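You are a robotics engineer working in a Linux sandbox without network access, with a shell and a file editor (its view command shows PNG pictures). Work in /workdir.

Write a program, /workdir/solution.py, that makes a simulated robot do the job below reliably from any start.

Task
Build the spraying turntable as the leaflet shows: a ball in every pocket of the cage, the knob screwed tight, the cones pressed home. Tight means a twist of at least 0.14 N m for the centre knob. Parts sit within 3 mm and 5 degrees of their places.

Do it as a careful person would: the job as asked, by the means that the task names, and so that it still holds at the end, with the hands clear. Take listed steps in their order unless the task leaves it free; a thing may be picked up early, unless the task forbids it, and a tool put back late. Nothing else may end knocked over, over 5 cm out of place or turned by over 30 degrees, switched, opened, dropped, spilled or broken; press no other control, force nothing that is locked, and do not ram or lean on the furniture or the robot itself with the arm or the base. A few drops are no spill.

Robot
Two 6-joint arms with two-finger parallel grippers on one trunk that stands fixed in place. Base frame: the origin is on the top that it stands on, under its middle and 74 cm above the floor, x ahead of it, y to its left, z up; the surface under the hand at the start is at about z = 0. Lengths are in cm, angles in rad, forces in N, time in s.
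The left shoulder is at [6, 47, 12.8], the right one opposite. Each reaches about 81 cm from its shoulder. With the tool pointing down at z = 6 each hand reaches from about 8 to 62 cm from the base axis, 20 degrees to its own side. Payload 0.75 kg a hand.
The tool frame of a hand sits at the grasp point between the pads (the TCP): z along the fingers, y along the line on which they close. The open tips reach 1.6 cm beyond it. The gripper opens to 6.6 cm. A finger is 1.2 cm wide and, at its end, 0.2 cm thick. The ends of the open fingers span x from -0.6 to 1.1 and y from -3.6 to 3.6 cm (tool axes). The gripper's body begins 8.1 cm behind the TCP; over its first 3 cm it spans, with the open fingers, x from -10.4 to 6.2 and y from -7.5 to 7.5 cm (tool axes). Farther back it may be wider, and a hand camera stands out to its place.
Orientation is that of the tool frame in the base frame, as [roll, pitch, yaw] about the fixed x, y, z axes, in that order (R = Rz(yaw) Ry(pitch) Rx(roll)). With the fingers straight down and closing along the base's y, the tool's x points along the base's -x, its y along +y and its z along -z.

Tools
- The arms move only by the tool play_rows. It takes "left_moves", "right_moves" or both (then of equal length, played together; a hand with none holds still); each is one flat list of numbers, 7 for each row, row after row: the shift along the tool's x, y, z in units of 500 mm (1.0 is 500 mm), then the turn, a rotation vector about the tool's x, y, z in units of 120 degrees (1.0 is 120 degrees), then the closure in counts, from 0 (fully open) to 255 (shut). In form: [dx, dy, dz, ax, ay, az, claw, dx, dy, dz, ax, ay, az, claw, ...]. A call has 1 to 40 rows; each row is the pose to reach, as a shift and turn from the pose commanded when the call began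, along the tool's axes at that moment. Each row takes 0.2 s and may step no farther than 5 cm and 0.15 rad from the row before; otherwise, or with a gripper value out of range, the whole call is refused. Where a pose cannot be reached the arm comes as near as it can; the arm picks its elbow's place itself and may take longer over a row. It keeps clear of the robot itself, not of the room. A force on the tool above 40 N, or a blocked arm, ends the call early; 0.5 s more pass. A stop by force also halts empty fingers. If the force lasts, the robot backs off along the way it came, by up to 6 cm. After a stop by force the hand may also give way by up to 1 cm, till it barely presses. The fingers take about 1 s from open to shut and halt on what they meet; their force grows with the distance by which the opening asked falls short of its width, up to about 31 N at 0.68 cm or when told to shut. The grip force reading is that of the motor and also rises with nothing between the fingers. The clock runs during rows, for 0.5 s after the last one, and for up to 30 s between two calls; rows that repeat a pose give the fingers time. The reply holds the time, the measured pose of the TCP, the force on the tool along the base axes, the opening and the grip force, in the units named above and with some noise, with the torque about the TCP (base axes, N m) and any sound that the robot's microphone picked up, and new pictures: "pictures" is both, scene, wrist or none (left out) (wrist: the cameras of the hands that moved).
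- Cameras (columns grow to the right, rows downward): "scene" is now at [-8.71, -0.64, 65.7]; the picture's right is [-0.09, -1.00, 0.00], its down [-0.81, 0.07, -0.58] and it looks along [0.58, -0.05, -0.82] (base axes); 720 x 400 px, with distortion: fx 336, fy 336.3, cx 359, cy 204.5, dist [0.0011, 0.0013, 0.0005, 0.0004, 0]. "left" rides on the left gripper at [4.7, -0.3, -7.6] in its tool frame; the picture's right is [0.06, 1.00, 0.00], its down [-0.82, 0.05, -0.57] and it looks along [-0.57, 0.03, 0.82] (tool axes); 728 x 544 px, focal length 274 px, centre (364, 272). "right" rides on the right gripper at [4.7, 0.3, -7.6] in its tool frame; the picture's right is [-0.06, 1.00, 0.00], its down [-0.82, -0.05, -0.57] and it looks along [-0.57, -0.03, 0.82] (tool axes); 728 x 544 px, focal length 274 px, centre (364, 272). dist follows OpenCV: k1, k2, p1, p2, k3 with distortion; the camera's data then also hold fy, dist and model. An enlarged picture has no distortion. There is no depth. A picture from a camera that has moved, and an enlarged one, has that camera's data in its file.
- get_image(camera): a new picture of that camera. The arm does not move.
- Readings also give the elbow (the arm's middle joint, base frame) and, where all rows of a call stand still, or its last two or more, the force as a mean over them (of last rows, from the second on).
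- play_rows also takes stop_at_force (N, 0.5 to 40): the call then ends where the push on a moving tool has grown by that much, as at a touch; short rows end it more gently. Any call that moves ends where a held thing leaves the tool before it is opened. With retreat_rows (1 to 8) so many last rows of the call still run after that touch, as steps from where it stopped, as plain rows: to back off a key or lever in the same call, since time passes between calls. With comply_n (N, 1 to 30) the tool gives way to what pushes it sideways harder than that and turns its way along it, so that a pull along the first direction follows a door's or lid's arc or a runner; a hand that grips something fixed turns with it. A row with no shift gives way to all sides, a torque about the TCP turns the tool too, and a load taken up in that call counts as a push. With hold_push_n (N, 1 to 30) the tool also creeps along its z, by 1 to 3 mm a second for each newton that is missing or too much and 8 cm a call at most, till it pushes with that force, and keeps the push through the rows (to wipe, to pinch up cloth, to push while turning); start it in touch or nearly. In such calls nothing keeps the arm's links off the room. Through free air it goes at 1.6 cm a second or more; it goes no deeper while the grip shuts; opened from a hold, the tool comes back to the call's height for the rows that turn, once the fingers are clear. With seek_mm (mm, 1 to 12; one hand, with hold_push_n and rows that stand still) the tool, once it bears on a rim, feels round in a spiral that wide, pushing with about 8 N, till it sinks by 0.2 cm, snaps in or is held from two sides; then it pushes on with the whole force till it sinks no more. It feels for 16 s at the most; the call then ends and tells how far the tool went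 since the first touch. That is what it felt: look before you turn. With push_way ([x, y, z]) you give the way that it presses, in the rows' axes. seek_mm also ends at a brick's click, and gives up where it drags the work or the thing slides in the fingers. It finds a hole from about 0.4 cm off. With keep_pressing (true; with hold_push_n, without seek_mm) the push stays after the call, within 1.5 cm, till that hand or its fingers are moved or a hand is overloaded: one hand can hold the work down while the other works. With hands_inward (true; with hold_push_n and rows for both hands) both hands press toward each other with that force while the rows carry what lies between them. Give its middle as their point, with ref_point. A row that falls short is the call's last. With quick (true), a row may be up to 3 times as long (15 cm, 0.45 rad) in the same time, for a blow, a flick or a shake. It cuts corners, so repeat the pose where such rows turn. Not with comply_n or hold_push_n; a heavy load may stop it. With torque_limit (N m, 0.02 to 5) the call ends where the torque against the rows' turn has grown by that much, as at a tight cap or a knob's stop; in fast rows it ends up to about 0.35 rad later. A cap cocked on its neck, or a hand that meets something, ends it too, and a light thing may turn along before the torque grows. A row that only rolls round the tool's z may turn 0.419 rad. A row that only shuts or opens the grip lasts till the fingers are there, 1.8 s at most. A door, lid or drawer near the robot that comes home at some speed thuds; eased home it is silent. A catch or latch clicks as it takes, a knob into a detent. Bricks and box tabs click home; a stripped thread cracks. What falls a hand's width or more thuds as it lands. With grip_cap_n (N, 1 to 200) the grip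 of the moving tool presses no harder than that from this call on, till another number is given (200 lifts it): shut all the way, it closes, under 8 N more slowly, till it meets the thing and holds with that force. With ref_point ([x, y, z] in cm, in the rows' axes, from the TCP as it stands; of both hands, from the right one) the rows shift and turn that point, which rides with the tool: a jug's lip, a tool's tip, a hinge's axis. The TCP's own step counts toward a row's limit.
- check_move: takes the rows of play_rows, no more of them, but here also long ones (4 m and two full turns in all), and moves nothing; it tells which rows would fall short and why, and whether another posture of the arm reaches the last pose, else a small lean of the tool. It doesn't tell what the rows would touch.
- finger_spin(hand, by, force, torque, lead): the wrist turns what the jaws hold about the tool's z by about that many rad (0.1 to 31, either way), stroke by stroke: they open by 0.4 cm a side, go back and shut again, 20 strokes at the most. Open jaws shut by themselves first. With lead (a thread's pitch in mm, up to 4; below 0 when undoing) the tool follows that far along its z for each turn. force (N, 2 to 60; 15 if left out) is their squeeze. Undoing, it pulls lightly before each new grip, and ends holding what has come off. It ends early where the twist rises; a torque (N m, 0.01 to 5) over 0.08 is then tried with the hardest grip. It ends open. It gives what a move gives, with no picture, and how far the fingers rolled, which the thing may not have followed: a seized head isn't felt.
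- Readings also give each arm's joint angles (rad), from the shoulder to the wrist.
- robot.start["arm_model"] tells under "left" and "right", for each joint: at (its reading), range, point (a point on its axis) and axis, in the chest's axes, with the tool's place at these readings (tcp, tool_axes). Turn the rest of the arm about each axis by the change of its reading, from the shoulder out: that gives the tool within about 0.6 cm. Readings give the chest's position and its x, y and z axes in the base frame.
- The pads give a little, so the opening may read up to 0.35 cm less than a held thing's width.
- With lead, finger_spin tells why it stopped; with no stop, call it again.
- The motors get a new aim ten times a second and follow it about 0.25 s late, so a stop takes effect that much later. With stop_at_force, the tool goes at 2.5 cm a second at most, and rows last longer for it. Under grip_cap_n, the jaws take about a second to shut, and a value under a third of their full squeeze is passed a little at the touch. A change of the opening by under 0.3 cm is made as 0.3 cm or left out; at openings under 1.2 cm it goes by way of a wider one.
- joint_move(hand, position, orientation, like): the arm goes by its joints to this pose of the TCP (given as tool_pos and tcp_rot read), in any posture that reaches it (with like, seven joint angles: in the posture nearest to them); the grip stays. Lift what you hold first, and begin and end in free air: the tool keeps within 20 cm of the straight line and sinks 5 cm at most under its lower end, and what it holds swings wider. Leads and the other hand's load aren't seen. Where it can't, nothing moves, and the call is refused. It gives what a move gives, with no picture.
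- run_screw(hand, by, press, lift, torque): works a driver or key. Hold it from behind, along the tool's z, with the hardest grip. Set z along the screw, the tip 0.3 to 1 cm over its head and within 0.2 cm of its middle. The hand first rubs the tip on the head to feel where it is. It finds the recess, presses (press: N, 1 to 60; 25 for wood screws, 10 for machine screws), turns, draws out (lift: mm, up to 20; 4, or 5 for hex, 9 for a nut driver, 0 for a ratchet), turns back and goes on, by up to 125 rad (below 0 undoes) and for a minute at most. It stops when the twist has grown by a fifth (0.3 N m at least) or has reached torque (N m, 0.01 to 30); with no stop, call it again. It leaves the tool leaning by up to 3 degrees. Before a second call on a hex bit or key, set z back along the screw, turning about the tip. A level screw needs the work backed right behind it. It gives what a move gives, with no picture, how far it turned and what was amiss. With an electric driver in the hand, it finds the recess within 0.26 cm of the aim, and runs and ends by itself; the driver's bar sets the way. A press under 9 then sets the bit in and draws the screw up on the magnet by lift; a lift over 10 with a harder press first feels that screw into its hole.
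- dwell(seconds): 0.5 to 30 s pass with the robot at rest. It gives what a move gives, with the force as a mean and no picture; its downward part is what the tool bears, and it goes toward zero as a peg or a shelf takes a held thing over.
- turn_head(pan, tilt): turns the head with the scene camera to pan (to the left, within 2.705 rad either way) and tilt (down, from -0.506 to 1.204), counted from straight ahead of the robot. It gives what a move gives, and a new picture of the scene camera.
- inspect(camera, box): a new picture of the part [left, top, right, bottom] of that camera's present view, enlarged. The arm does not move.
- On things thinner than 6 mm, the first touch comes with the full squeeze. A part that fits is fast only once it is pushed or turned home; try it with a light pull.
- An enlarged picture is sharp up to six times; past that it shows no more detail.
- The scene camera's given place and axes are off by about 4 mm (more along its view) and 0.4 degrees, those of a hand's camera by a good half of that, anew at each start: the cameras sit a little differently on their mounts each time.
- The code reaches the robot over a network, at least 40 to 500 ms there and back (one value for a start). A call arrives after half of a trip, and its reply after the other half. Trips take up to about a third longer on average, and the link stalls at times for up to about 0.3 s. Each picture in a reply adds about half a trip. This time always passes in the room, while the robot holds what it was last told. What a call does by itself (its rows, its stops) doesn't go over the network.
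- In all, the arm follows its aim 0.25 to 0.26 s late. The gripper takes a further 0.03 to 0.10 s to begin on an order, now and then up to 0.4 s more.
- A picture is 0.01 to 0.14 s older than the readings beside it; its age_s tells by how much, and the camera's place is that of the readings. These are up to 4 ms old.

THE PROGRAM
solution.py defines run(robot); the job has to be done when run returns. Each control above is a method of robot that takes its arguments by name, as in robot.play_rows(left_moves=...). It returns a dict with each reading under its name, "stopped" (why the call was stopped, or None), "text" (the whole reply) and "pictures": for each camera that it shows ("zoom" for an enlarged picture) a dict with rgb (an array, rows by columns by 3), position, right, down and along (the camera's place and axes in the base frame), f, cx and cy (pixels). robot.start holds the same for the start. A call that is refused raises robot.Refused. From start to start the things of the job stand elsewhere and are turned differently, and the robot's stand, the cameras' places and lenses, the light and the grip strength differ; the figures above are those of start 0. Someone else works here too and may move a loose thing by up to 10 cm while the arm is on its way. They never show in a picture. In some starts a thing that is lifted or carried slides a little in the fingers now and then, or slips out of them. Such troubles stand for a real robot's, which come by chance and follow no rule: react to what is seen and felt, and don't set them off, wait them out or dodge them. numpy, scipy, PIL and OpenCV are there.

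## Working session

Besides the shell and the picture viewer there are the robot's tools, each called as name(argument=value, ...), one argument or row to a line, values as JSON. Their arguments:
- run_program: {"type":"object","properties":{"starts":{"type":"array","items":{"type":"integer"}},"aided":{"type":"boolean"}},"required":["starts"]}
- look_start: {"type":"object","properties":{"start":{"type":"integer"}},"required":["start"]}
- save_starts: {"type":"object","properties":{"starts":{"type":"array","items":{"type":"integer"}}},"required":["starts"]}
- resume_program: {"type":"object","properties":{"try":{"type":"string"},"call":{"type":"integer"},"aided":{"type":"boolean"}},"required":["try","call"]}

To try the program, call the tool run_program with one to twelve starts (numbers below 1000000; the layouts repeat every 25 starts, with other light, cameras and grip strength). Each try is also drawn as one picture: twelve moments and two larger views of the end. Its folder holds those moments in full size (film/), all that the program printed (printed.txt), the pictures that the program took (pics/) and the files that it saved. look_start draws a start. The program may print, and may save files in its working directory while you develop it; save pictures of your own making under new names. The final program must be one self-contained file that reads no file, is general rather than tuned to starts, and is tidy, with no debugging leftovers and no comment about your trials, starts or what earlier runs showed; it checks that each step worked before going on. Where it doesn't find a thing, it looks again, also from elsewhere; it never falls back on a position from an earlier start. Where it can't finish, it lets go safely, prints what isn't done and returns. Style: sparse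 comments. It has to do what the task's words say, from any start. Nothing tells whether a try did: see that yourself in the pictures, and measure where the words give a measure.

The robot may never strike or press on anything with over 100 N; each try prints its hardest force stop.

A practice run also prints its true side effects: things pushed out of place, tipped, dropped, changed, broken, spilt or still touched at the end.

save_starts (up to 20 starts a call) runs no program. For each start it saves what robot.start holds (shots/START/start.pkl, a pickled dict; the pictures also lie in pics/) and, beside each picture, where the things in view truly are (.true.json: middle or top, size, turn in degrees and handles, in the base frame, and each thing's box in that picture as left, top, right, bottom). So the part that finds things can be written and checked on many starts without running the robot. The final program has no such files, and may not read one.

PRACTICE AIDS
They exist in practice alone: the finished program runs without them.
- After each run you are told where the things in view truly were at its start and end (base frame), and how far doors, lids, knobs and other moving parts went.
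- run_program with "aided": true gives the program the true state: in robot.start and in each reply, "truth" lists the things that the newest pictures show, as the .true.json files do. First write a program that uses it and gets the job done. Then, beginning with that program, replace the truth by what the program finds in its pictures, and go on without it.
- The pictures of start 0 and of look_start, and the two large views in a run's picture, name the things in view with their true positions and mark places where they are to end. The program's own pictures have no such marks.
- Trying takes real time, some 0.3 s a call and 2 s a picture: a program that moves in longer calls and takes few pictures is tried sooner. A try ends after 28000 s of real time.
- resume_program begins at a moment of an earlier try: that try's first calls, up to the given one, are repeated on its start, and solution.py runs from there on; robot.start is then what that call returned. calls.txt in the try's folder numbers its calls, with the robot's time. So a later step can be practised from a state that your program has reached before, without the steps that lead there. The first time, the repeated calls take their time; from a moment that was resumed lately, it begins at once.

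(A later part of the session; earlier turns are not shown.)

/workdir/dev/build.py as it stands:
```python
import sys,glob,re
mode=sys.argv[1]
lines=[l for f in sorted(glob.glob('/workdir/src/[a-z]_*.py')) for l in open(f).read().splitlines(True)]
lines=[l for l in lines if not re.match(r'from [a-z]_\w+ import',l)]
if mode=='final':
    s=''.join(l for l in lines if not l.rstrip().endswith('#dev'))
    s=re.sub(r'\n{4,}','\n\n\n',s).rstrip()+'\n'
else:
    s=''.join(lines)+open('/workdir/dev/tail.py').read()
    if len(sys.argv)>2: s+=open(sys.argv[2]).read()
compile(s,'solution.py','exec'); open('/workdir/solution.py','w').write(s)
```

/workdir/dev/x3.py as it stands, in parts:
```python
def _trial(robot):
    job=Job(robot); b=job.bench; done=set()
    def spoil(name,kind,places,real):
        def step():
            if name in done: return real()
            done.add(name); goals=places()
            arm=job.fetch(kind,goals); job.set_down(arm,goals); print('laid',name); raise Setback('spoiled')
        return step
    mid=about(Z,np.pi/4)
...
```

```bash
cd /workdir; cat src/d_arm.py
```

```text
from c_finding import *  #dev


# ---------------------------------------------------------------- the arms

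FULL_WIDTH, STRAY = 6.6, 2.5
ERROR_SPREAD = np.repeat([0.05, 0.7, 0.012, 0.25, 0.005], [6, 3, 3, 3, 3])
FRICTION = np.array([0.003, 0.014, 0.003, 0.002, 0.002, 0.002])
PRESLIDE = np.array([0.002, 0.004, 0.008, 0.004, 0.008, 0.003])
STIFFNESS = np.array([90, 240, 240, 78, 37, 10]) * 100.0

# Spheres that cover a hand: x, y, z, radius and wanted clearance. A finger's y counts from its pad.
FINGER = [(x, *rest) for xs, *rest in [((0.05, 0.6), 0.15, 1.3, 0.3, 0.35), ((-0.15, 0.75), 0.5, 0, 0.5, 0.5),
                                       ((-0.6, 1), 1.1, -2, 0.85, 0.7), ((-1.6, 0, 1.7), 1.8, -4.4, 1.35, 0.8),
                                       ((-0.9, 0.9), 1.9, -6.5, 1.3, 0.9)] for x in xs]
PALM = [(x, side * y, -8.8, 1.7, 1.2) for w, y in ((0.6, 6.5), (1.1, 4), (1.6, 1.3)) for x in (-w, w) for side in (-1, 1)]
PALM += [(4.8, 0, -8.3, 1.3, 1.2), (-5, 0, -11, 2.4, 1.5), (-8.8, -1, -11, 2.4, 1.2), (-8.8, 1, -11, 2.4, 1.2),
         (0, 0, -13, 3.8, 1.5), (0, 0, -19, 4, 1.5)]


class Chain:
    """A six-joint arm with a spherical wrist, measured off the robot's own arm model."""

    def __init__(self, start, name):
        model, used, chest = start['arm_model'][name], [0, 1, 3, 4, 5, 6], np.array(start['chest axes']).T
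        at, self.limits = np.array(model['at'])[used], np.array(model['range'])[used]
        point = np.array(model['point'])[used] @ chest.T + start['chest position']
        axis = unit(np.array(model['axis'])[used] @ chest.T)
        upper, fore = point[2] - point[1], point[4] - point[2]
        hand = chest @ model['tcp'] + start['chest position'] - point[4]
        ahead = np.cross(axis[1], Z)
        self.shoulder, self.upper, self.fore, self.hand = point[1], norm(upper), norm(fore), norm(hand)
        self.signs = np.sign([axis[0, 2], 1, 1, axis[3] @ fore, 1, axis[5] @ hand])
        self.lean = np.arctan2(upper @ ahead, upper[2]) - at[1]
        self.bend = np.arctan2(fore @ ahead, fore[2]) - at[1] - at[2]

    def links(self, q):
        """Tool pose, joint axes and points on them, for one posture or many."""
        a = np.moveaxis(q * self.signs, -1, 0)
        R1 = about(Z, a[0])
        R2, R3 = R1 @ about(Y, a[1] + self.lean), R1 @ about(Y, a[1] + a[2] + self.bend)
        R4 = R3 @ about(Z, a[3])
        R5 = R4 @ about(Y, a[4])
        elbow = self.shoulder + self.upper * R2[..., 2]
        wrist, shoulder = elbow + self.fore * R3[..., 2], self.shoulder + 0 * elbow
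        axes = np.stack([R1[..., 2], R1[..., 1], R1[..., 1], R3[..., 2], R4[..., 1], R5[..., 2]], -2)
        tool = frame(wrist + self.hand * R5[..., 2], R5 @ about(Z, a[5]))
        return tool, axes * self.signs[:, None], np.stack([shoulder, shoulder, elbow, wrist, wrist, wrist], -2)

    def forward(self, q):
        return self.links(q)[0]

    def levers(self, q):
        """How fast each joint raises the tool."""
        tool, axes, points = self.links(q)
        return np.cross(axes, tool[..., None, :3, 3] - points)[..., 2]

    def inverse(self, T):
        """The posture with the elbow up and the wrist bent down; NaN out of reach."""
        R = T[..., :3, :3]
        w = T[..., :3, 3] - self.hand * R[..., 2] - self.shoulder
        heading = np.arctan2(w[..., 1], w[..., 0])
        cos = (norm(w) ** 2 - self.upper ** 2 - self.fore ** 2) / (2 * self.upper * self.fore)
        knee = np.arccos(np.clip(cos, -1, 1))
        rise = np.arccos(unit(w)[..., 2]) - np.arctan2(self.fore * np.sin(knee), self.upper + self.fore * np.cos(knee))
        M = np.swapaxes(about(Z, heading) @ about(Y, rise + knee), -1, -2) @ R
        q = np.stack([heading, rise - self.lean, knee + self.lean - self.bend, np.arctan2(M[..., 1, 2], M[..., 0, 2]),
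                      np.arccos(np.clip(M[..., 2, 2], -1, 1)), np.arctan2(M[..., 2, 1], -M[..., 2, 0])], -1)
        return np.where((abs(cos) < 1)[..., None], q * self.signs, np.nan)


class Arm:
    """Moves a hand to true poses, allowing for the errors of its readings and for its joints' sag and friction."""

    def __init__(self, robot, name):
        self.robot, self.name, self.chain = robot, name, Chain(robot.start, name)
        self.error, self.error_cov, self.sightings = np.zeros(18), np.diag(ERROR_SPREAD ** 2), []
        self.claw, self.load, self.held, self.gains = 0, None, None, 1.0
        self.parked, self.command_known = False, False
        self.note(robot.start)
        self.command, self.way, self.trim = self.q, np.zeros(6), np.zeros(6)
        self.camera = inv(self.chain.forward(self.q)) @ camera_pose(robot.start['pictures'][name])
        self.sag, self.evidence = np.array([0, 0.018, 0.008, 0.04, 0.028, 0]), np.full(6, 0.3)

    def note(self, reply):
        rotation = Rotation.from_euler('xyz', reply[self.name + '_tcp_rot']).as_matrix()
        self.q = self.chain.inverse(frame(reply[self.name + '_tool_pos'], rotation))
        if np.isnan(self.q).any():
            self.q = np.delete(reply[self.name + '_joint angles'], 2)
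        self.heard = str(reply.get('heard', ''))
        self.width, self.force, self.moment = (np.array(reply[self.name + k]) for k in ('_width', '_ft_force', '_moment'))

    # The readings are off by an offset of each joint, of the arm's foot and of the camera on its mount.

    def foot(self, error):
        return frame(self.chain.shoulder) @ untwist(error[6:12]) @ frame(-self.chain.shoulder)

    def pose(self, q=None):
        return self.foot(self.error) @ self.chain.forward((self.q if q is None else q) + self.error[:6])

    def posture(self, T):
        return (self.chain.inverse(inv(self.foot(self.error)) @ T) - self.error[:6] + np.pi) % (2 * np.pi) - np.pi

    def camera_model(self, q):
        """Where the camera's mount is in these postures, and how that changes with the errors."""
        def mount(e):
            return self.foot(e) @ self.chain.forward(q + e[:6]) @ untwist(e[12:])

        here = mount(self.error)
        return here, np.stack([twist(inv(here) @ mount(self.error + 1e-4 * e)) / 1e-4 for e in np.eye(18)], -1)

    def learn(self, hand):
        """Refit the errors with one more sighting of the hand's true pose."""
        floor = np.diag(np.repeat([0.03, 0.0015], 3) ** 2)
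        self.sightings.append((self.q, hand.T @ untwist(self.error[12:]), inv(np.linalg.cholesky(hand.cov + floor))))
        q, seen, root = (np.array(a) for a in zip(*self.sightings))
        for step in range(6):
            here, J = self.camera_model(q)
            miss = (root @ twist(inv(here) @ seen)[..., None])[..., 0]
            weight = 1 / np.sqrt(1 + (miss ** 2).sum(1) / 15 * min(step, 1))[:, None]
            A, prior = (root @ J * weight[..., None]).reshape(-1, 18), ERROR_SPREAD ** -2
            self.error_cov = inv(A.T @ A + np.diag(prior))
            self.error = self.error + self.error_cov @ (A.T @ (miss * weight).ravel() - prior * self.error)
        say('learn', self.name, (miss ** 2).sum(1), self.error[:6] * 1e3, self.error[12:15])  #dev

    def look(self, spread=(0,) * 6):
        """A picture from the hand, and the hand as a body that carries it."""
        picture = self.robot.get_image(camera=self.name)['pictures'][self.name]
        read = camera_pose(picture) @ inv(self.camera)
        hand = Body(self.pose(), spread)
        return View(picture, hand, read @ inv(untwist(self.error[12:])), self.gains), hand

    # Moving.

    def follow(self, path, pace=3.5, rest=0):
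        """Go through these postures, with the command leading each joint by what it sags and sticks."""
        ways = []
        for step in np.diff(np.r_[[self.q], path], axis=0):
            self.way = np.clip(self.way + 2 * step / PRESLIDE, -1, 1)
            ways.append(self.way)
        sag = self.sag / 50 + (self.load.weight if self.load else 0) / STIFFNESS
        lead = sag * self.chain.levers(path) + FRICTION * ways + self.trim
        self.play(np.r_[[self.command], path + lead], pace, rest)

    def play(self, commands, pace, rest):
        poses = self.chain.forward(commands)
        steps = twist(inv(poses[:-1]) @ poses[1:])
        time = np.r_[0, np.cumsum(np.maximum(norm(steps[:, :3]) / pace, norm(steps[:, 3:]) / 0.13) + 1e-9)]
        knots = np.arange(int(time[-1] + 1) + 2)
        speed = np.minimum(np.minimum(knots[1:], knots[:0:-1]), 2)
        when = np.cumsum(np.r_[speed, np.zeros(rest)]) / speed.sum() * time[-1]
        rows = np.array([np.interp(when, time, joint) for joint in commands.T]).T
        for k in range(0, len(rows), 40):
            self.send(rows[k:k + 40])

    def send(self, commands, **options):
        """Play these postures as rows. False where a torque limit ended them."""
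        moves = twist(inv(self.chain.forward(self.command)) @ self.chain.forward(commands))
        rows = np.c_[moves[:, :3] / 50, moves[:, 3:] / np.radians(120), np.full(len(moves), self.claw)]
        self.parked = False
        reply = self.robot.play_rows(**{self.name + '_moves': rows.ravel().tolist()}, **options)
        self.note(reply)
        stop = reply['stopped'] or 'out of reach' * ('out of reach' in reply['text'])
        self.command, self.command_known = (self.q, False) if stop else (commands[-1], self.command_known)
        if stop and 'torque grew' not in stop:
            raise Setback(f'the {self.name} arm {stop}')
        return not stop

    def wrist(self):
        return self.command[5] * self.chain.signs[5]

    def roll(self, to, step=0.4, **options):
        """Turn the wrist alone to this angle about the tool's z. False where a torque limit ended that."""
        span = abs(to - self.wrist())
        angles = np.linspace(self.wrist(), to, int(span / step) + 2)[1:] * self.chain.signs[5]
        rows = np.c_[np.tile(self.command[:5], (len(angles), 1)), angles]
        return all(self.send(chunk, **options) for chunk in np.array_split(rows, int(span / 2.8) + 1))

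    def torque(self):
        """The wrist's torque about the tool's axis, as a mean at rest."""
        self.send(np.tile(self.command, (4, 1)))
        return -self.moment @ self.pose()[:3, 2]

    def jump(self, T):
        """Go by the joints to this pose as read, which also makes the command known."""
        angles = Rotation.from_matrix(T[:3, :3]).as_euler('xyz')
        q = self.chain.inverse(T)
        self.note(self.robot.joint_move(hand=self.name, position=T[:3, 3].tolist(), orientation=angles.tolist(),
                                        like=np.insert(q, 2, 0).tolist()))
        self.command, self.command_known = q, True

    def straight(self, start, goal, n=8):
        turned = twist(inv(start) @ goal)[3:]
        t = np.arange(1, n + 1)[:, None] / n
        path = self.posture(frame(start[:3, 3] + t * (goal - start)[:3, 3], start[:3, :3] @ turn(t * turned)))
        if not (abs(np.diff(np.r_[[self.posture(start)], path], axis=0)) < 0.6).all():
            raise Setback('a pose is out of reach')
        return path

    def go(self, goal, pace=1.5):
        self.follow(self.straight(self.pose(), goal), pace)

    def rise(self, height, pace=1.5):
        """Go straight up, or by the shoulder alone where the arm is too stretched for that."""
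        goal = shifted(self.pose(), height * Z)
        if self.posture(goal)[2] > 0.2:
            return self.go(goal, pace)
        self.follow(self.q + np.eye(6)[1:2] * height / self.chain.levers(self.q)[1], pace)

    def correct(self, goal, gain=0.6):
        self.trim = np.clip(self.trim + gain * (self.posture(goal) - self.q), -0.035, 0.035)

    def travel(self, path):
        self.trim = np.zeros(6)
        self.follow(path)
        levers, miss = self.chain.levers(self.q) / 50, np.clip(path[-1] - self.q, -0.015, 0.015)
        say('arrive', self.name, 1e3 * (path[-1] - self.q), self.way, 1e3 * self.sag, self.load and self.load.name, levers)  #dev
        if self.load is None and self.command_known:
            self.evidence += levers ** 2
            self.sag += levers * miss / self.evidence
        self.trim = 0.5 * miss

    def miss(self, goal):
        """How far the held part, or else the point between the fingertips, is from where it would be at the goal."""
        point = self.held[:3, 3] if self.load else 1.5 * Z
        return apply(goal, point) - apply(self.pose(), point)

    def settle(self, goal, across, height=0.15, tries=6):
        """Go to a pose close by, and nudge the hand till it is there."""
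        for _ in range(tries):
            miss = self.miss(goal)
            if norm(miss[:2]) < across and abs(miss[2]) < height:
                return True
            aim = shifted(goal, -miss[2] * Z) if abs(miss[2]) < height * 0.6 else goal
            self.go(aim, 1.0)
            say('   settle', self.miss(goal) * 10, 1e3 * (self.posture(aim) - self.q))  #dev
            self.correct(aim)
        return False

    def enter(self, mouth, depth):
        """Lower the held part that deep past the pose of first touch, by the shoulder alone, which holds the line best."""
        q, shoulder = self.posture(mouth), np.eye(6)[1]
        dip = shoulder / -self.chain.levers(q)[1]
        self.settle(self.pose(q - 0.35 * dip), 0.06, 0.2, 5)
        say('   hover', self.miss(mouth) * 10)  #dev
        level = self.command + FRICTION * (1 - self.way) * shoulder - self.miss(mouth)[2] * dip
        self.way[1] = 1
        for sunk in depth + np.array([-0.05, 0.3, 0.6]):
            self.play(np.array([self.command, level + sunk * dip]), 0.5, 2)
            say('   enter', sunk, self.miss(mouth) * 10, self.force)  #dev
            if self.miss(mouth)[2] > depth:
                return True
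        return False

    def press(self, at, force):
        """Lead the joints so that the hand bears straight down on what it touches, on the line through this pose."""
        q = self.posture(shifted(at, -self.miss(at)[2] * Z))
        self.follow((q - force * self.chain.levers(q) / STIFFNESS)[None], 0.5, 3)
        say('   press', force, self.force, self.miss(at) * 10, 1e3 * (q - self.q), self.width, self.heard)  #dev

    def holding(self):
        return -0.6 < self.width - self.load.width < 0.3

    def set_opening(self, width):
        self.claw = int(np.clip(255 * (1 - width / FULL_WIDTH), 0, 255))

    def grip(self, width):
        self.set_opening(width)
        self.send(self.command[None])

    # The room that the arm takes.

    def spheres(self, q, opening, loaded=False):
        """Centres, radii and wanted clearances of spheres that cover the arm and what it holds."""
        hand = [(x, side * (opening / 2 + y), *rest) for x, y, *rest in FINGER for side in (-1, 1)] + PALM
        if loaded and self.load:
            hand += [(*p, r, 1.2) for p, r in zip(apply(self.held, self.load.bulk[:, :3]), self.load.bulk[:, 3])]
        hand = np.array(hand)
        tool, axes, points = self.chain.links(q + self.error[:6])
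        elbow, wrist, upper = points[:, 2], points[:, 3], points[:, 2] - points[:, 1]
        links = [elbow - 0.2 * np.cross(axes[:, 1], upper)] + [elbow + t * (wrist - elbow) for t in (0.25, 0.5, 0.75)]
        centres = np.concatenate([hand[:, :3] @ np.swapaxes(tool[:, :3, :3], 1, 2) + tool[:, None, :3, 3], np.stack(links, 1)], 1)
        return apply(self.foot(self.error), centres), np.r_[hand[:, 3], [3.5] * 4], np.r_[hand[:, 4], [1.5] * 4]

    def cost(self, q, opening, blocks, stray=None):
        """How unfit each posture is: 1 is a little awkward, 10 and more is near or in a collision.

        On a route, stray is how far the moving arm may be off each posture, and what it holds counts too.
        """
        cost, ok = np.full(len(q), np.inf), ~np.isnan(q).any(1)
        if not ok.any():
            return cost
        centres, radii, wanted = self.spheres(q[ok], opening, stray is not None)
        q, stray, gap = q[ok], 0 if stray is None else stray[ok, None], centres[..., 2] - radii
        lowest, radii = gap - np.maximum(wanted, stray), np.broadcast_to(radii, gap.shape)
        for block in blocks:
            near = lowest < block.top
            gap[near] = np.minimum(gap[near], block.distance(centres[near]) - radii[near])
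        crowding = (12 * np.maximum(1 - gap / wanted, 0) ** 2 + np.clip(stray - gap, 0, stray) ** 2).max(1)
        low, high = self.chain.limits.T + [[0.15], [-0.15]]
        low, high = np.maximum(low, [-9, -9, 0.3, -2.3, 0.55, -9]), np.minimum(high, [9, 9, 9, 2.3, 9, 9])
        strain = 10 * (np.maximum(np.maximum(low - q, q - high), 0) / [0.1, 0.1, 0.25, 0.5, 0.25, 0.1]) ** 2
        cost[ok] = crowding + strain.sum(1)
        return cost

    def route(self, goal, blocks, opening):
        """The straight way in the joints, bent upward and inward as far as it takes to be clear."""
        phase = np.linspace(0, np.pi, 41)[1:, None]
        direct = self.q + (1 - np.cos(phase)) / 2 * (self.posture(goal) - self.q)
        if np.isnan(direct).any():
            raise Setback('a pose is out of reach')
        poses, bump = self.pose(direct), np.minimum(2 * np.sin(phase), 1)
        inward = unit((self.chain.shoulder - poses[:, :3, 3]) * [1, 1, 0])
        stray = np.minimum(0.5 * np.minimum(apart(self.pose(), poses), apart(goal, poses)), STRAY)
        best, least = direct, np.inf
        for lift, pull in [(0, 0)] + [(a, b) for a in (0, 2.5, 5, 9, 14, 20) for b in (0, 5, 12) if a or b]:
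            path = self.posture(shifted(poses, bump * (lift * Z + pull * inward))) if lift or pull else direct
            if 0.15 * (lift + pull) < least and (abs(np.diff(np.r_[[self.q], path], axis=0)) < 0.6).all():
                cost = self.cost(path, opening, blocks, stray).sum() + 0.15 * (lift + pull)
                if cost < least:
                    best, least = path, cost
        say('route', self.name, goal[:3, 3], least, best[-1])  #dev
        return best
```

```bash
cd /workdir; sed -i "s/^def _trial(robot):/def _trial(robot):\n    global mark\n    mark=lambda job,name: say('=====',name)/" dev/x3.py; head -5 dev/x3.py; python3 dev/build.py dev dev/x3.py
```

```text
def _trial(robot):
    global mark
    mark=lambda job,name: say('=====',name)
    job=Job(robot); b=job.bench; done=set()
    def spoil(name,kind,places,real):
```

run_program(
  starts=[4,19,12,7],
  aided=true,
)

```text
start 4: the program ran to its end; ended at 1127 s after 685 calls; force stops 3, the hardest at 55 N; side effects: none; picture: runs/041_start4/film.png
truly, at the start (base frame, cm): ball cage middle [18.0, 12.3, 1.2], turned -175.0 degrees; turntable platter middle [27.1, -49.4, 1.4], turned -11.0 degrees; steel ball middle [48.4, 20.4, 1.3], turned -73.0 degrees; steel ball middle [33.0, 8.8, 1.3], turned 2.0 degrees; steel ball middle [44.2, 26.6, 1.3], turned -4.0 degrees; steel ball middle [22.7, 0.4, 1.3], turned -91.0 degrees; steel ball middle [44.9, -12.6, 1.3], turned 173.0 degrees; steel ball middle [39.3, 5.4, 2.2], turned 28.0 degrees; steel ball middle [30.3, 24.7, 1.3], turned 90.0 degrees; steel ball middle [50.1, 12.9, 1.3], turned 87.0 degrees; centre knob middle [40.4, -6.8, 0.9], turned 66.0 degrees; paint cone middle [44.0, -26.9, 1.3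], turned -177.0 degrees; paint cone middle [41.3, -19.3, 1.3], turned 87.0 degrees; paint cone middle [51.6, -41.4, 1.3], turned -24.0 degrees; paint cone middle [19.9, -29.8, 1.1], turned 32.0 degrees; ball board middle [41.5, 7.8, 0.6], turned -88.0 degrees
truly, at the end (base frame, cm): turntable platter middle [27.0, -15.9, 5.3], turned 30.0 degrees; steel ball middle [31.5, -20.6, 2.7], turned -95.0 degrees; centre knob middle [27.0, -16.0, 7.6], turned 165.0 degrees; paint cone middle [25.3, -22.5, 7.6], turned -14.0 degrees; paint cone middle [28.7, -9.4, 7.6], turned 85.0 degrees; paint cone middle [33.5, -17.6, 7.6], turned 166.0 degrees; paint cone middle [20.4, -14.2, 7.6], turned 155.0 degrees; copper knob middle [39.0, 51.8, 2.2], turned 90.0 degrees; copper knob middle [39.0, 47.3, 2.2], turned 90.0 degrees; copper knob middle [39.0, 42.8, 2.2], turned 90.0 degrees; knob block middle [39.0, 45.0, 0.8], turned -90.0 degrees; copper knob middle [39.0, 38.3, 2.2], turned 90.0 degrees; white mini drawer middle [25.2, 53.2, 2.2], turned -88.0 degrees; black mini drawer middle [25.1, 41.6, 2.2], turned -95.0 degrees; chest frame middle [28.2, 71.0, 5.8], turned -84.0 degrees; cone block middle [43.0, -41.0, 0.8], turned -90.0 degrees
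laid ball
Setback: spoiled
Setback: the left arm stopped in row 12 (left hand): the force on the tool passed its limit at 55 N (the readings are from after the stop); the commanded pose is now the measured one
Setback: the left arm stopped in row 11 (left hand): the force on the tool passed its limit at 40 N (the readings are from after the stop); the commanded pose is now the measured one
Setback: the left arm stopped in row 12 (left hand): the force on the tool passed its limit at 50 N (the readings are from after the stop); the commanded pose is now the measured one
laid knob
Setback: spoiled
Setback: the knob has not taken the thread
Setback: spoiled
True

start 19: the program ran to its end; ended at 1152 s after 580 calls; force stops 0; side effects: none; picture: runs/041_start19/film.png
truly, at the start (base frame, cm): ball cage middle [22.7, 22.2, 1.2], turned -167.0 degrees; turntable platter middle [20.1, -28.1, 1.4], turned 169.0 degrees; steel ball middle [62.1, 28.3, 1.3], turned 36.0 degrees; steel ball middle [41.4, 23.6, 2.5], turned -39.0 degrees; steel ball middle [52.9, 37.5, 1.3], turned -30.0 degrees; steel ball middle [38.2, 43.6, 1.3], turned -126.0 degrees; steel ball middle [47.4, 37.3, 1.3], turned -67.0 degrees; steel ball middle [46.2, 20.9, 2.2], turned 99.0 degrees; steel ball middle [40.3, -17.1, 1.3], turned 45.0 degrees; steel ball middle [48.1, -7.8, 1.3], turned 33.0 degrees; centre knob middle [47.3, 5.8, 0.9], turned 144.0 degrees; paint cone middle [64.6, -35.2, 1.3], turned -133.0 degrees; paint cone middle [39.7, -29.9, 1.3], turned -91.0 degrees; paint cone middle [43.5, -41.2, 1.3], turned 137.0 degrees; paint cone middle [54.6, -31.1, 1.1], turned -179.0 degrees; turntable base middle [32.0, -1.0, 3.8], turned -90.0 degrees
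truly, at the end (base frame, cm): ball cage middle [32.0, -1.0, 2.6], turned 120.0 degrees; turntable platter middle [20.1, -28.1, 1.4], turned 169.0 degrees; steel ball middle [38.2, -2.6, 2.7], turned -58.0 degrees; steel ball middle [28.8, 4.5, 2.7], turned -40.0 degrees; steel ball middle [37.7, 2.1, 2.7], turned -29.0 degrees; steel ball middle [26.4, -4.2, 2.7], turned -122.0 degrees; steel ball middle [25.9, 0.7, 2.7], turned -82.0 degrees; steel ball middle [33.8, 5.1, 2.7], turned 94.0 degrees; steel ball middle [35.2, -6.7, 2.7], turned 59.0 degrees; steel ball middle [35.1, -1.8, 3.6], turned -45.0 degrees; centre knob middle [47.3, 5.8, 0.9], turned 144.0 degrees; paint cone middle [64.6, -35.2, 1.3], turned -133.0 degrees; paint cone middle [39.7, -29.9, 1.3], turned -91.0 degrees; paint cone middle [43.5, -41.2, 1.3], turned 137.0 degrees; paint cone middle [54.6, -31.1, 1.1], turned -179.0 degrees; copper knob middle [44.0, 53.3, 2.2], turned 90.0 degrees
laid ball
Setback: spoiled
Setback: no loose ball is to be found
Setback: the ball is not where it was
Setback: the ball is not where it was
Setback: the ball is not where it was
Setback: no loose ball is to be found
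Setback: no loose ball is to be found
Setback: no loose ball is to be found
Setback: no loose ball is to be found
Setback: no hand can get at the ball
Not done: a ball in every pocket, the platter on the balls, the knob screwed tight, the cones pressed home
None

start 12: the program ran to its end; ended at 1094 s after 737 calls; force stops 0; side effects: none; picture: runs/041_start12/film.png
truly, at the start (base frame, cm): ball cage middle [18.4, 21.7, 1.2], turned -11.0 degrees; turntable platter middle [25.0, -37.5, 1.4], turned 103.0 degrees; steel ball middle [40.2, 25.3, 2.2], turned 116.0 degrees; steel ball middle [54.7, 39.1, 1.3], turned 115.0 degrees; steel ball middle [44.5, 8.5, 1.3], turned -115.0 degrees; steel ball middle [27.2, 37.1, 1.3], turned -139.0 degrees; steel ball middle [31.4, 22.5, 1.3], turned 170.0 degrees; steel ball middle [38.8, 16.5, 2.5], turned 112.0 degrees; steel ball middle [54.3, 33.4, 1.3], turned -76.0 degrees; steel ball middle [42.7, 36.3, 1.3], turned 128.0 degrees; centre knob middle [43.2, 1.6, 0.9], turned 39.0 degrees; paint cone middle [42.7, -12.5, 1.3], turned 56.0 degrees; paint cone middle [44.2, -6.1, 1.3], turned -110.0 degrees; paint cone middle [61.5, -29.2, 1.1], turned 10.0 degrees; paint cone middle [32.8, -16.0, 1.1], turned 152.0 degrees; turntable base middle [27.0, -1.0, 3.8], turned -90.0 degrees
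truly, at the end (base frame, cm): ball cage middle [27.0, -1.0, 2.6], turned -73.0 degrees; turntable platter middle [27.0, -1.0, 5.3], turned -162.0 degrees; centre knob middle [27.0, -1.0, 7.6], turned 105.0 degrees; paint cone middle [23.9, -7.0, 7.6], turned -180.0 degrees; paint cone middle [30.1, 5.0, 7.6], turned 169.0 degrees; paint cone middle [21.0, 2.1, 7.6], turned 14.0 degrees; paint cone middle [33.0, -4.1, 7.6], turned 97.0 degrees; copper knob middle [39.0, 53.3, 2.2], turned 90.0 degrees; copper knob middle [39.0, 57.8, 2.2], turned 90.0 degrees; copper knob middle [39.0, 62.3, 2.2], turned 90.0 degrees; black mini drawer middle [25.1, 56.6, 2.2], turned -95.0 degrees; knob block middle [39.0, 60.0, 0.8], turned -90.0 degrees; copper knob middle [39.0, 66.8, 2.2], turned 90.0 degrees; white mini drawer middle [25.2, 68.2, 2.2], turned -88.0 degrees; cone block middle [43.0, -26.0, 0.8], turned -90.0 degrees; ball board middle [42.4, 22.8, 0.6], turned -89.0 degrees
laid ball
Setback: spoiled
laid knob
Setback: spoiled
Setback: the knob has not taken the thread
laid cone
Setback: spoiled
Setback: no hand can get at the cone
Setback: no loose cone is to be found
Setback: the cone is not where it was
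True

start 7: the program ran to its end; ended at 1048 s after 649 calls; force stops 0; side effects: none; picture: runs/041_start7/film.png
truly, at the start (base frame, cm): ball cage middle [17.3, 22.1, 1.2], turned 106.0 degrees; turntable platter middle [30.4, -30.6, 1.4], turned -127.0 degrees; steel ball middle [45.2, 29.9, 2.2], turned 90.0 degrees; steel ball middle [33.0, 40.2, 1.3], turned -51.0 degrees; steel ball middle [35.9, 12.6, 1.3], turned 113.0 degrees; steel ball middle [47.6, 3.0, 1.3], turned -73.0 degrees; steel ball middle [60.5, 34.0, 1.3], turned -121.0 degrees; steel ball middle [37.5, 32.7, 1.3], turned -82.0 degrees; steel ball middle [55.6, 29.0, 1.3], turned -80.0 degrees; steel ball middle [47.6, 9.0, 1.3], turned -155.0 degrees; centre knob middle [48.9, -3.3, 0.9], turned -83.0 degrees; paint cone middle [47.8, -11.2, 1.3], turned -171.0 degrees; paint cone middle [49.7, -22.3, 3.3], turned -94.0 degrees; paint cone middle [53.9, -43.7, 1.3], turned 94.0 degrees; turntable base middle [32.0, -1.0, 3.8], turned -90.0 degrees; ball board middle [47.5, 23.0, 0.6], turned -90.0 degrees
truly, at the end (base frame, cm): ball cage middle [32.0, -1.1, 2.6], turned 180.0 degrees; turntable platter middle [32.0, -1.1, 5.3], turned -47.0 degrees; steel ball middle [27.5, -5.5, 2.7], turned -24.0 degrees; steel ball middle [31.9, 5.3, 2.7], turned 112.0 degrees; steel ball middle [36.5, 3.5, 2.7], turned -135.0 degrees; steel ball middle [38.3, -1.1, 2.7], turned -80.0 degrees; centre knob middle [32.0, -1.1, 7.6], turned -44.0 degrees; paint cone middle [38.8, -1.3, 7.6], turned -107.0 degrees; paint cone middle [31.8, -7.9, 7.6], turned -94.0 degrees; paint cone middle [32.2, 5.7, 7.6], turned -164.0 degrees; paint cone middle [25.2, -0.9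, 7.6], turned -3.0 degrees; copper knob middle [44.0, 53.3, 2.2], turned 90.0 degrees; copper knob middle [44.0, 57.8, 2.2], turned 90.0 degrees; black mini drawer middle [30.1, 56.6, 2.2], turned -95.0 degrees; copper knob middle [44.0, 62.3, 2.2], turned 90.0 degrees; knob block middle [44.0, 60.0, 0.8], turned -90.0 degrees
laid ball
Setback: spoiled
laid knob
Setback: spoiled
Setback: the knob has not taken the thread
laid cone
Setback: spoiled
True
```

```bash
cd /workdir; cat dev/lg.sh; for s in 4 19; do echo "--- $s"; grep -nE "SETBACK|=====|plan |search|relay|ball seen" runs/041_start$s/log.txt | cut -c1-150 | head -70; done
```

```text
#!/bin/bash
# usage: lg.sh run_start from to [egrep -v pattern]
awk -v a=${2:-0} -v b=${3:-99999} '$1>=a && $1<=b' /workdir/runs/$(echo $1 | sed 's/_/_start/')/log.txt | grep -vE "${4:-route|learn|calibrate|settle|arrive}" | sed -e 's/  */ /g' -e 's/\[ /[/g' -e 's/ \]/]/g' | cut -c1-${W:-170}
--- 4
1:0 ===== round
65:41 ===== the cage on the base
66:41 plan cage 2.05 right [18.27 12.51 0. ] lean 0.25 False
92:66 ===== round
108:75 ===== a ball in every pocket
109:75 plan ball 0.68 right [22.94 0.59 1.25] lean 0.00 False
112:77 ball seen 0.59504676 0.94 [ 0.05 -0.06 0. ]
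119:87 SETBACK spoiled 
120:87 ===== round
136:97 ===== a ball in every pocket
137:97 ===== ball
138:97 plan ball 1.90 right [ 45.22 -12.5 1.25] lean 0.00 False
141:99 ball seen 0.5788705 0.83 [-0.14 -0.06 0. ]
149:110 ===== ball
150:110 plan ball 1.50 right [39.52 5.6 2.35] lean 0.25 False
153:112 ball seen 0.66257465 0.75 [ 0.13 -0.19 -0. ]
161:123 ===== ball
162:123 plan ball 1.40 right [33.38 9.03 1.25] lean 0.25 False
165:125 ball seen 0.6222404 0.86 [-0.05 -0.1 0. ]
174:137 ===== ball
175:137 plan ball 3.39 left [50.34 13.09 1.25] lean 0.00 False
180:141 ball seen 0.5250956 0.47 [ 0.08 -0.4 0. ]
193:157 ===== ball
194:157 plan ball 5.14 left [48.71 20.62 1.25] lean 0.00 False
197:159 ball seen 0.57887757 0.94 [-0.03 -0.1 0. ]
207:172 ===== ball
208:172 plan ball 8.89 left [30.66 24.94 1.25] lean 0.00 False
211:174 ball seen 0.5320815 0.83 [-0.11 -0.13 0. ]
221:188 ===== ball
222:188 relay 14.87 1.76
223:188 plan ball 1.76 left [44.51 26.88 1.25] lean 0.00 [16. 8. 1.25]
226:190 ball seen 0.53391516 0.80 [-0.09 -0.18 0. ]
233:200 plan ball 1.62 right [16. 8. 1.25] lean 0.00 False
238:204 ball seen 0.51938033 0.86 [ 0.06 -0.24 0. ]
251:220 ===== ball
252:220 relay 15.83 1.25
253:220 plan ball 1.25 left [25.8 68.76 1.25] lean 0.00 [16. -2. 1.25]
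257:223 SETBACK the left arm stopped in row 12 (left hand): the force on the tool passed its limit at 55 N (the readings are from after the stop); the
258:223 ===== round
274:233 ===== a ball in every pocket
275:233 ===== ball
276:233 relay 15.63 1.87
277:233 plan ball 1.87 left [25.8 69.04 1.25] lean 0.00 [16. 8. 1.25]
279:234 SETBACK the left arm stopped in row 11 (left hand): the force on the tool passed its limit at 40 N (the readings are from after the stop); the
280:234 ===== round
296:244 ===== a ball in every pocket
297:244 ===== ball
298:244 relay 15.61 1.87
299:244 plan ball 1.87 left [25.98 69.45 1.25] lean 0.00 [16. 8. 1.25]
301:245 SETBACK the left arm stopped in row 12 (left hand): the force on the tool passed its limit at 50 N (the readings are from after the stop); the
302:245 ===== round
318:255 ===== a ball in every pocket
319:255 ===== ball
320:262 plan ball 1.70 right [ 29.72 -13.59 3.55] lean 0.00 False
323:264 ball seen 0.6584722 0.72 [-0.02 0.05 -0. ]
331:275 ===== round
347:285 ===== the platter on the balls
348:285 plan platter 0.78 right [ 27.18 -49.31 0. ] lean 0.00 False
367:303 ===== round
378:312 ===== the knob screwed tight
379:312 plan knob 0.67 right [40.63 -6.68 0. ] lean 0.00 False
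389:323 SETBACK spoiled 
390:323 ===== round
401:332 ===== the knob screwed tight
402:339 plan knob 0.70 right [ 32.1 -13.02 4.8 ] lean 0.00 False
431:368 SETBACK the knob has not taken the thread 
432:368 ===== round
443:378 ===== the knob screwed tight
444:378 plan knob 0.71 right [15.83 -1.95 0. ] lean 0.00 False
500:485 ===== round
--- 19
1:0 ===== round
65:41 ===== the cage on the base
66:41 plan cage 0.75 left [22.4 22.5 0. ] lean 0.00 False
92:65 ===== round
108:74 ===== a ball in every pocket
109:74 plan ball 0.62 right [47.96 -7.48 1.25] lean 0.00 False
112:76 ball seen 0.5464748 0.38 [-0.08 -0.04 0. ]
120:87 SETBACK spoiled 
121:87 ===== round
137:97 ===== a ball in every pocket
138:97 ===== ball
139:97 plan ball 1.65 left [45.77 21.05 2.35] lean 0.00 False
142:99 ball seen 0.6137634 0.86 [ 0.15 0.21 -0. ]
154:114 ===== ball
155:114 plan ball 1.04 left [52.58 37.86 1.25] lean 0.00 False
158:116 ball seen 0.53790724 0.50 [-0.11 -0.32 0. ]
166:127 ===== ball
167:127 plan ball 1.10 left [41.23 23.96 2.35] lean 0.00 False
170:129 ball seen 0.6726055 0.83 [-0.14 -0.09 -0. ]
178:140 ===== ball
179:140 plan ball 1.05 left [47.21 37.68 1.25] lean 0.00 False
182:142 ball seen 0.5799807 0.89 [-0.19 -0.03 0. ]
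190:153 ===== ball
191:153 plan ball 1.10 left [37.98 44.02 1.25] lean 0.00 False
194:155 ball seen 0.5949011 0.91 [-0.13 -0.11 0. ]
205:169 ===== ball
206:169 plan ball 1.70 right [ 40.11 -16.85 1.25] lean 0.00 False
211:173 ball seen 0.49190468 0.67 [ 0.02 -0.03 0. ]
221:186 ===== ball
222:186 plan ball 4.13 left [61.9 28.8 1.25] lean 0.25 False
227:190 ball seen 0.5224316 0.69 [ 0.08 -0.21 0. ]
238:204 ===== ball
243:215 search ball left 44.75 -0.87 []
248:218 search ball right 52 -25 []
251:220 search ball right 33 -25 []
254:222 search ball right 16 -25 []
259:225 search ball left 52 22 []
262:227 search ball left 33 22 []
265:229 search ball left 16 22 []
270:232 search ball right 52 -55 []
273:234 search ball right 33 -55 []
276:236 search ball right 16 -55 []
281:239 search ball left 52 42 []
284:241 search ball left 33 42 []
287:243 search ball left 16 42 []
292:246 search ball right 52 0 []
297:249 search ball left 33 0 []
300:251 search ball left 16 0 []
301:251 SETBACK no loose ball is to be found 
302:251 ===== round
318:260 ===== a ball in every pocket
319:260 ===== ball
322:269 search ball left 44.77 -0.97 []
327:272 search ball right 52 -25 []
330:274 search ball right 33 -25 []
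333:276 search ball right 16 -25 []
338:279 search ball left 52 22 [array([38.38, 28.87, 2.35])]
339:279 plan ball 2.82 left [38.38 28.87 2.35] lean 0.00 False
342:281 ball seen 0.3390723 0.25 [ 0.77 1.7 -0. ]
343:281 SETBACK the ball is not where it was 
344:281 ===== round
360:291 ===== a ball in every pocket
361:291 ===== ball
364:300 search ball left 44.76 -0.97 []
369:303 search ball right 52 -25 []
372:305 search ball right 33 -25 []
375:307 search ball right 16 -25 []
380:310 search ball left 52 22 [array([38.18, 28.78, 2.35])]
381:310 plan ball 6.98 left [38.18 28.78 2.35] lean 0.00 False
384:312 ball seen 0.32321894 0.11 [ 1.79 0.5 -0. ]
```

```bash
cd /workdir; ls runs/041_start19/seen | grep -E "strays|survey" | head; ls runs/041_start4/seen | grep -E "strays|survey" | head -8; W=400 dev/lg.sh 041_4 97 97 "xxx" | grep survey; W=200 dev/lg.sh 041_4 220 223 "xxx" | head -12; cat src/c_finding.py
```

```text
010_2_survey.jpg
074_1_survey.jpg
097_4_survey.jpg
213_6_strays.jpg
260_4_survey.jpg
267_5_strays.jpg
291_3_survey.jpg
298_4_strays.jpg
322_2_survey.jpg
329_3_strays.jpg
010_2_survey.jpg
075_1_survey.jpg
097_4_survey.jpg
233_8_survey.jpg
244_0_survey.jpg
255_2_survey.jpg
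262_3_strays.jpg
285_8_survey.jpg
97 survey [27.23 -15.81 1.4] {'platter': array([[27.18, -49.31, 0.]]), 'ball': array([[45.22, -12.5 , 1.25], [39.52, 5.6 , 2.35], [30.66, 24.94, 1.25], [33.38, 9.03, 1.25], [50.34, 13.09, 1.25], [48.71, 20.62, 1.25], [44.51, 26.88, 1.25], [25.8 , 68.76, 1.25]]), 'knob': array([[40.63, -6.69, 0.]]), 'cone': array([[17.91, -30.96, 2.15], [46.85, -26.74, 1.3], [49.31, -40.3 , 1.3], [41.35, -21.82, 1.
220 ===== ball
220 relay 15.83 1.25
220 plan ball 1.25 left [25.8 68.76 1.25] lean 0.00 [16. -2. 1.25]
221 route right [36. -45. 34.] 0.00 [0.08 -0.14 1.35 -0.03 1.93 0.03]
222 arrive right [11.28 7.85 -6.13 0.43 7.99 6.82] [-1. -1. -1. -1. 1. 1.] [0. 19.29 18. 32.16 22.73 0.] None [0. -0.6 -0.57 -0.01 -0.01 -0.]
222 route left [25.98 68.94 7.8] 0.00 [-0.82 -0.08 2.19 -0.05 1.04 -0.07]
223 SETBACK the left arm stopped in row 12 (left hand): the force on the tool passed its limit at 55 N (the readings are from after the stop); the commanded pose is now the measured one 
223 ===== round
223 route left [36. 50. 32.] 0.00 [-0.08 -0.16 1.44 -0.04 1.87 -0.12]
from b_vision import *  #dev


# ---------------------------------------------------------------- finding things

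TABLE_COLOUR = np.array([110.0, 130.0, 112.0])
UPRIGHT = (2, 2, 0, 0, 0, 0)
BLOCK_TOP, BOARD_TOP, LEAFLET_WIDTH, LEAFLET_LEAN = 1.6, 1.2, 42.0, 0.36
KNOB_ON_RIM = frame(R=about(Z, around(12))) @ frame([-0.9, 0, 1.55], about(Y, np.pi / 2))
KNOB_OVERTURNED = frame(1.8 * Z, about(X, np.pi))


def resting_spread(shape, T=np.eye(4), height=0.0, tilt=0.0):
    """How a part on the table may differ from its guessed pose; a turn of a round one does not show."""
    return 2, 2, height, tilt, tilt, 0.4 * (shape.symmetry > 1 or abs(T[2, 2]) < 0.9)


class Block:
    """An obstacle: an upright box with rounded corners, whose front may lean back."""

    def __init__(self, centre, half, radius, top, yaw=0.0, lean=0.0):
        self.back = inv(frame([*centre[:2], 0], about(Z, yaw)))
        self.half, self.radius, self.top, self.lean = np.array(half, float), radius, top, lean

    def distance(self, points):
        p = apply(self.back, points)
        dx = np.maximum(p[..., 0], self.lean * p[..., 2] - p[..., 0]) - self.half[0]
        dy, dz = abs(p[..., 1]) - self.half[1], p[..., 2] - self.top
        side = np.hypot(np.maximum(dx, 0), np.maximum(dy, 0)) + np.minimum(np.maximum(dx, dy), 0) - self.radius
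        return np.hypot(np.maximum(side, 0), np.maximum(dz, 0)) + np.minimum(np.maximum(side, dz), 0)


class TopView:
    """A picture laid onto the table, with the table's colour as its reference."""
    step, height = 0.125, 1.2

    def __init__(self, view):
        self.view = view
        self.x, self.y = np.arange(2, 80, self.step), np.arange(-86, 76, self.step)
        self.points = np.stack(np.meshgrid(self.x, self.y, self.height, indexing='ij'), -1)[:, :, 0]
        uv = view.project(self.points)
        rgb, self.free = view.sample(uv), view.inside(uv, 2)
        middle = self.free & (abs(self.points[..., :2] - [38, -5]) < [28, 48]).all(-1)
        lit = rgb[middle if middle.any() else self.free][::7]
        lit = lit[lit[:, 1] > 0.45 * np.percentile(lit[:, 1], 75)]
        self.gains = TABLE_COLOUR / np.median(lit, 0)
        self.r, self.g, self.b = np.moveaxis(rgb * self.gains, -1, 0).astype(np.float32) + 1
        self.yellow = (self.b < 0.38 * self.r) & (self.g > 0.66 * self.r) & (self.r > 60)
        self.dark = self.blur((self.g < 70) & (self.g < 1.1 * self.r + 2), 0.3) > 0.5

    def blur(self, image, size):
        return cv2.GaussianBlur(image.astype(np.float32), (0, 0), size / self.step)

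    def disc(self, radius):
        n = 2 * int(radius / self.step) + 1
        return cv2.getStructuringElement(cv2.MORPH_ELLIPSE, (n, n))

    def morph(self, mask, kind, radius):
        return cv2.morphologyEx(mask.astype(np.uint8), kind, self.disc(radius)) > 0

    def blobs(self, mask, least, most):
        _, labels, stats, _ = cv2.connectedComponentsWithStats(mask.astype(np.uint8))
        areas = stats[:, cv2.CC_STAT_AREA] * self.step ** 2
        return [self.points[labels == k] for k in range(1, len(areas)) if least < areas[k] < most]

    def peaks(self, score, least, spacing, most):
        score, found = np.where(self.free, score, -np.inf), []
        for _ in range(most):
            i, j = np.unravel_index(score.argmax(), score.shape)
            if score[i, j] < least:
                break
            found.append(self.points[i, j])
            score[np.ix_(abs(self.x - self.x[i]) < spacing, abs(self.y - self.y[j]) < spacing)] = -np.inf
        return found

    def rule_out(self, blocks):
        """Leave out what lies in or behind these obstacles."""
        coarse = self.points[::4, ::4]
        for z in np.r_[0:14:1.2, 15:27:3]:
            for block in blocks:
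                if z <= block.top:
                    hit = block.distance(self.view.at_height(coarse, z)) < 0
                    self.free &= ~hit.repeat(4, 0).repeat(4, 1)[:len(self.x), :len(self.y)]

    def rule_out_spheres(self, centres, radii):
        eye, coarse = self.view.eye(), self.points[::4, ::4]
        for centre, radius in zip(centres, radii):
            hit = Sphere(radius).hides(eye - centre, coarse - centre) & ((coarse - eye) @ (centre - eye) > 0)
            self.free &= ~hit.repeat(4, 0).repeat(4, 1)[:len(self.x), :len(self.y)]

    def walls(self):
        green = (self.g - self.r) / self.g
        across = np.percentile(green[(self.x > 20) & (self.x < 65)], 70, 0) > 0.07
        along = np.percentile(green[:, (self.y > -55) & (self.y < 45)], 75, 1) > 0.07
        right, back = self.y[across.argmax()], self.x[::-1][along[::-1].argmax()]
        return [Block((40, right - 50), (99, 49), 0, 99), Block((back + 51, 0), (50, 199), 0, 99)]

    def leaflets(self):
        """Standing sheets, by the long, straight, white edge at their foot."""
        n, slopes, found = int(LEAFLET_WIDTH / self.step), np.arange(-0.2, 0.2, 0.008), []
        white = (self.b[6:] > 150) & (self.b[6:] > 0.85 * self.r[6:]) & (abs(self.x[6:, None] - 54) < 14)
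        seen = self.view.inside(self.view.project(self.points[6:]))
        rise = (np.clip(self.b[6:] - self.b[:-6] - 20, 0, 60) * white - 20) * seen
        rise = np.pad(rise.astype(np.float32), ((0, 0), (0, n // 2)))
        ys = self.y[0] + self.step * np.arange(0, rise.shape[1], 2)
        shears = (np.array([[1, 0, 0], [k, 1, k * self.y[0] / self.step]]) for k in slopes)
        lines = (cv2.warpAffine(rise, shear, rise.shape[::-1]) for shear in shears)
        score = np.array([cv2.blur(line, (n, 3), borderType=cv2.BORDER_CONSTANT)[::2, ::2] for line in lines])
        for _ in range(2):
            k, i, j = np.unravel_index(score.argmax(), score.shape)
            if score[k, i, j] > 5:
                foot = self.view.at_height(np.array([self.x[2 * i + 3] - slopes[k] * ys[j], ys[j], self.height]), 0)
                middle = foot + about(Z, slopes[k]) @ [9.2, 0, 0]
                found.append(Block(middle, (9.7, LEAFLET_WIDTH / 2), 0.3, 26.5, slopes[k], LEAFLET_LEAN))
            score[:, :, abs(ys - ys[j]) < LEAFLET_WIDTH + 2] = 0
        return found

    def clutter(self):
        """Wooden boards and dark boxes."""
        wood = (self.r > 1.03 * self.g) & (self.b < 0.75 * self.r) & ~self.morph(self.yellow, cv2.MORPH_DILATE, 0.4)
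        wood = self.morph(self.morph(wood & self.free, cv2.MORPH_OPEN, 0.3), cv2.MORPH_CLOSE, 1)
        dark, found = self.morph(self.dark & self.free, cv2.MORPH_OPEN, 2.2), []
        for mask, top in ((wood, BLOCK_TOP), (dark, 7)):
            for blob in self.blobs(mask, 18, 400):
                centre, size, angle = cv2.minAreaRect(blob[:, :2].astype(np.float32))
                height = BOARD_TOP if mask is wood and min(size) > 8 else top
                found.append(Block(centre, np.array(size) / 2, 0, height, np.radians(angle)))
        return found

    def discs(self, shape):
        """Likely middles of the base, the cage or the platter."""
        grey = (self.r + self.g + self.b) / 3
        look = {BASE: (self.g < 1.09 * self.r) & (self.b > 0.9 * self.r) & (grey > 50) & (grey < 150),
                CAGE: self.b > 1.35 * self.r, PLATTER: self.b > 160}[shape].astype(np.float32)
        inner, outer = self.disc(shape.solids[0, 3] - 0.3), self.disc(shape.solids[0, 3] + 2.5)
        within, near = (cv2.filter2D(look, -1, k.astype(np.float32)) for k in (inner, outer))
        return self.peaks(within / inner.sum() - (near - within) / (outer.sum() - inner.sum()), 0.2, 6, 3)

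    def spots(self, image, size):
        """How much each place looks like a round, bright spot."""
        (xx, xy), (_, yy) = (np.gradient(d, self.step) for d in np.gradient(self.blur(image, size), self.step))
        return -(xx + yy) / 2 - np.hypot((xx - yy) / 2, xy)

    def colours(self, point, *radii):
        return self.view.colours(point, *radii) * self.gains[:, None]

    def balls(self):
        """Highlights with a round, grey body about them, on the table or on wood."""
        found = []
        for point in self.peaks(self.spots(self.b, 0.55), 15, 1.5, 40):
            score, T = slide(self.view, BALL, frame(point), 1.0)
            point = self.view.at_height(T[:3, 3], BALL.radius)
            r, g, b = self.colours(point, 0.35, 0.7)
            steel = abs((r - b).mean()) < 0.22 * g.mean() and g.mean() > 100 and np.ptp(g) > 0.35 * g.mean()
            r, g, b = self.colours(point, 1.7, 2.1)
            ground = ((g > 1.07 * np.maximum(r, b)) | (b < 0.8 * r)).mean()
            if score > 0.38 and steel and score + 0.3 * ground > 0.58:
                found.append((score + 0.3 * ground, frame(point)))
        return distinct(found, 1.8)

    def knobs(self):
        """Dark spots with the outline of a knob that lies flat, or else of one on its rim."""
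        spots, found = self.peaks(self.spots(-np.log(self.g), 1.1), 0.04, 3, 16), []
        for rests, least in (([np.eye(4)], 0.65), (KNOB_ON_RIM[:6], 0.62)):
            for spot in spots:
                r, g, _ = self.colours(spot, 0.4, 0.8)
                if np.median(g) < 85 and 0.9 < np.median(g / r) < 1.25:
                    found.append(max((fit_resting(self.view, KNOB, rest, 0.9, spot) for rest in rests), key=lambda f: f[0]))
            if found := [f for f in found if f[0] > least]:
                break
        return distinct(found, 2)

    def cones(self, boards):
        mask, found = self.morph(self.yellow & self.free, cv2.MORPH_OPEN, 0.2), []
        for blob in self.blobs(mask, 3, 70):
            for _ in range(4):
                if len(blob) * self.step ** 2 < 3:
                    break
                share, T = self.cone_at(blob, boards)
                if share < 0.4:
                    break
                found.append((share, T))
                back = inv(T)
                blob = blob[~CONE.hides(apply(back, self.view.eye()), apply(back, blob) * 0.85 + 0.35 * Z, -9.0)]
        return distinct(found, 2)

    def cone_at(self, blob, boards):
        """The resting pose whose outline covers most of the blob, fitted to the edges."""
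        blob, eye = blob[::4], self.view.eye()
        seeds = [blob.mean(0)] + (list(blob[::len(blob) // 6]) if len(blob) * 4 * self.step ** 2 > 16 else [])
        ranked = []
        for seed in seeds:
            on_wood = any(b.distance(self.view.at_height(seed, 3.2) * [1, 1, 0]) < 0 for b in boards)
            for rest in cone_rests(on_wood):
                middle = apply(rest, [0, 0, 2.45])
                T = shifted(rest, self.view.at_height(seed, middle[2]) - middle)
                back = inv(T)
                ranked.append((CONE.hides(apply(back, eye), apply(back, blob), -9.0).sum(), T))
        ranked.sort(key=lambda r: -r[0])
        fits = []
        for _, T in ranked[:10] + [r for r in ranked if r[1][2, 2] > 0.9][:1]:
            carrier = Body(frame(T[:3, 3]), resting_spread(CONE, T))
            body = Body(frame(R=T), parent=carrier)
            share, T = fit([(self.view, CONE, body)], self.reaches(T[:3, 3]))[0], body.world()
            middle = apply(T, [0, 0, 1.75])
            on_wood = any(b.distance(middle * [1, 1, 0]) < 0 for b in boards)
            fits.append((share + 0.06 * (T[2, 2] > 0.9) - 0.2 * (on_wood != (middle[2] > 2)), T))
        return max(fits, key=lambda f: f[0])

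    def reaches(self, point):
        reach = max(0.6 * self.view.f / norm(point - self.view.eye()), 4)
        return reach, 0.6 * reach, 2.5, 2


def fit_resting(view, shape, rest, middle, spot):
    """Fit a part that rests this way with its middle on the line of sight to a spot."""
    def through(point):
        centre = apply(rest, middle * Z)
        return shifted(rest, view.at_height(point, centre[2]) - centre)

    T = through(apply(slide(view, shape, through(spot), 1.0)[1], middle * Z))
    body = Body(frame(R=T), parent=Body(frame(T[:3, 3]), resting_spread(shape, T)))
    return fit([(view, shape, body)], (4, 3, 2, 2))[0], body.world()


def knob_way_up(view, T):
    """The knob's pose, turned end for end where the face in view shows that its hole is at the other end."""
    facing = unit(view.eye() - T[:3, 3]) @ T[:3, 2]
    inner, outer = (view.sample(view.project(apply(T, ring(24, r, 1.8 * (facing > 0)))))[:, 1] + 1 for r in (0.25, 0.9))
    hole = np.percentile(inner, 20) < 0.6 * np.median(outer)
    say('   hole', facing, np.percentile(inner, 20) / np.median(outer))  #dev
    return T @ KNOB_OVERTURNED if (facing > 0.3 if hole else facing < -0.6) else T


def cone_rests(on_wood):
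    """How a cone can rest: on its side, on its flank, and in or on a board."""
    lying = [frame([0, 0, 1.3], about(Y, np.pi / 2)), frame([0, 0, 2.155], about(Y, 1.9635))]
    if on_wood:
        lying.append(shifted(lying[0], BOARD_TOP * Z))
    rests = [frame(R=about(Z, yaw)) @ T for T in lying for yaw in around(16)]
    return rests + [frame([0, 0, BLOCK_TOP - PEG])] * int(on_wood)


def distinct(found, spacing):
    """The poses, best first, without those that repeat a better one."""
    kept = []
    for _, T in sorted(found, key=lambda f: -f[0]):
        if all(norm(T[:3, 3] - other[:3, 3]) > spacing for other in kept):
            kept.append(T)
            SHARES.append((_, T))  #dev
    return kept
SHARES = []  #dev
```

```bash
cd /workdir; python3 - <<'E'
import cv2
a=cv2.imread('runs/041_start4/seen/097_4_survey.jpg'); print(a.shape)
cv2.imwrite('m1.png',cv2.resize(a,None,fx=0.7,fy=0.7,interpolation=cv2.INTER_AREA))
a=cv2.imread('runs/041_start19/seen/213_6_strays.jpg'); print(a.shape)
cv2.imwrite('m2.png',a[250:750,650:1350])
E
```

```text
(770, 2040, 3)
(770, 2040, 3)
```

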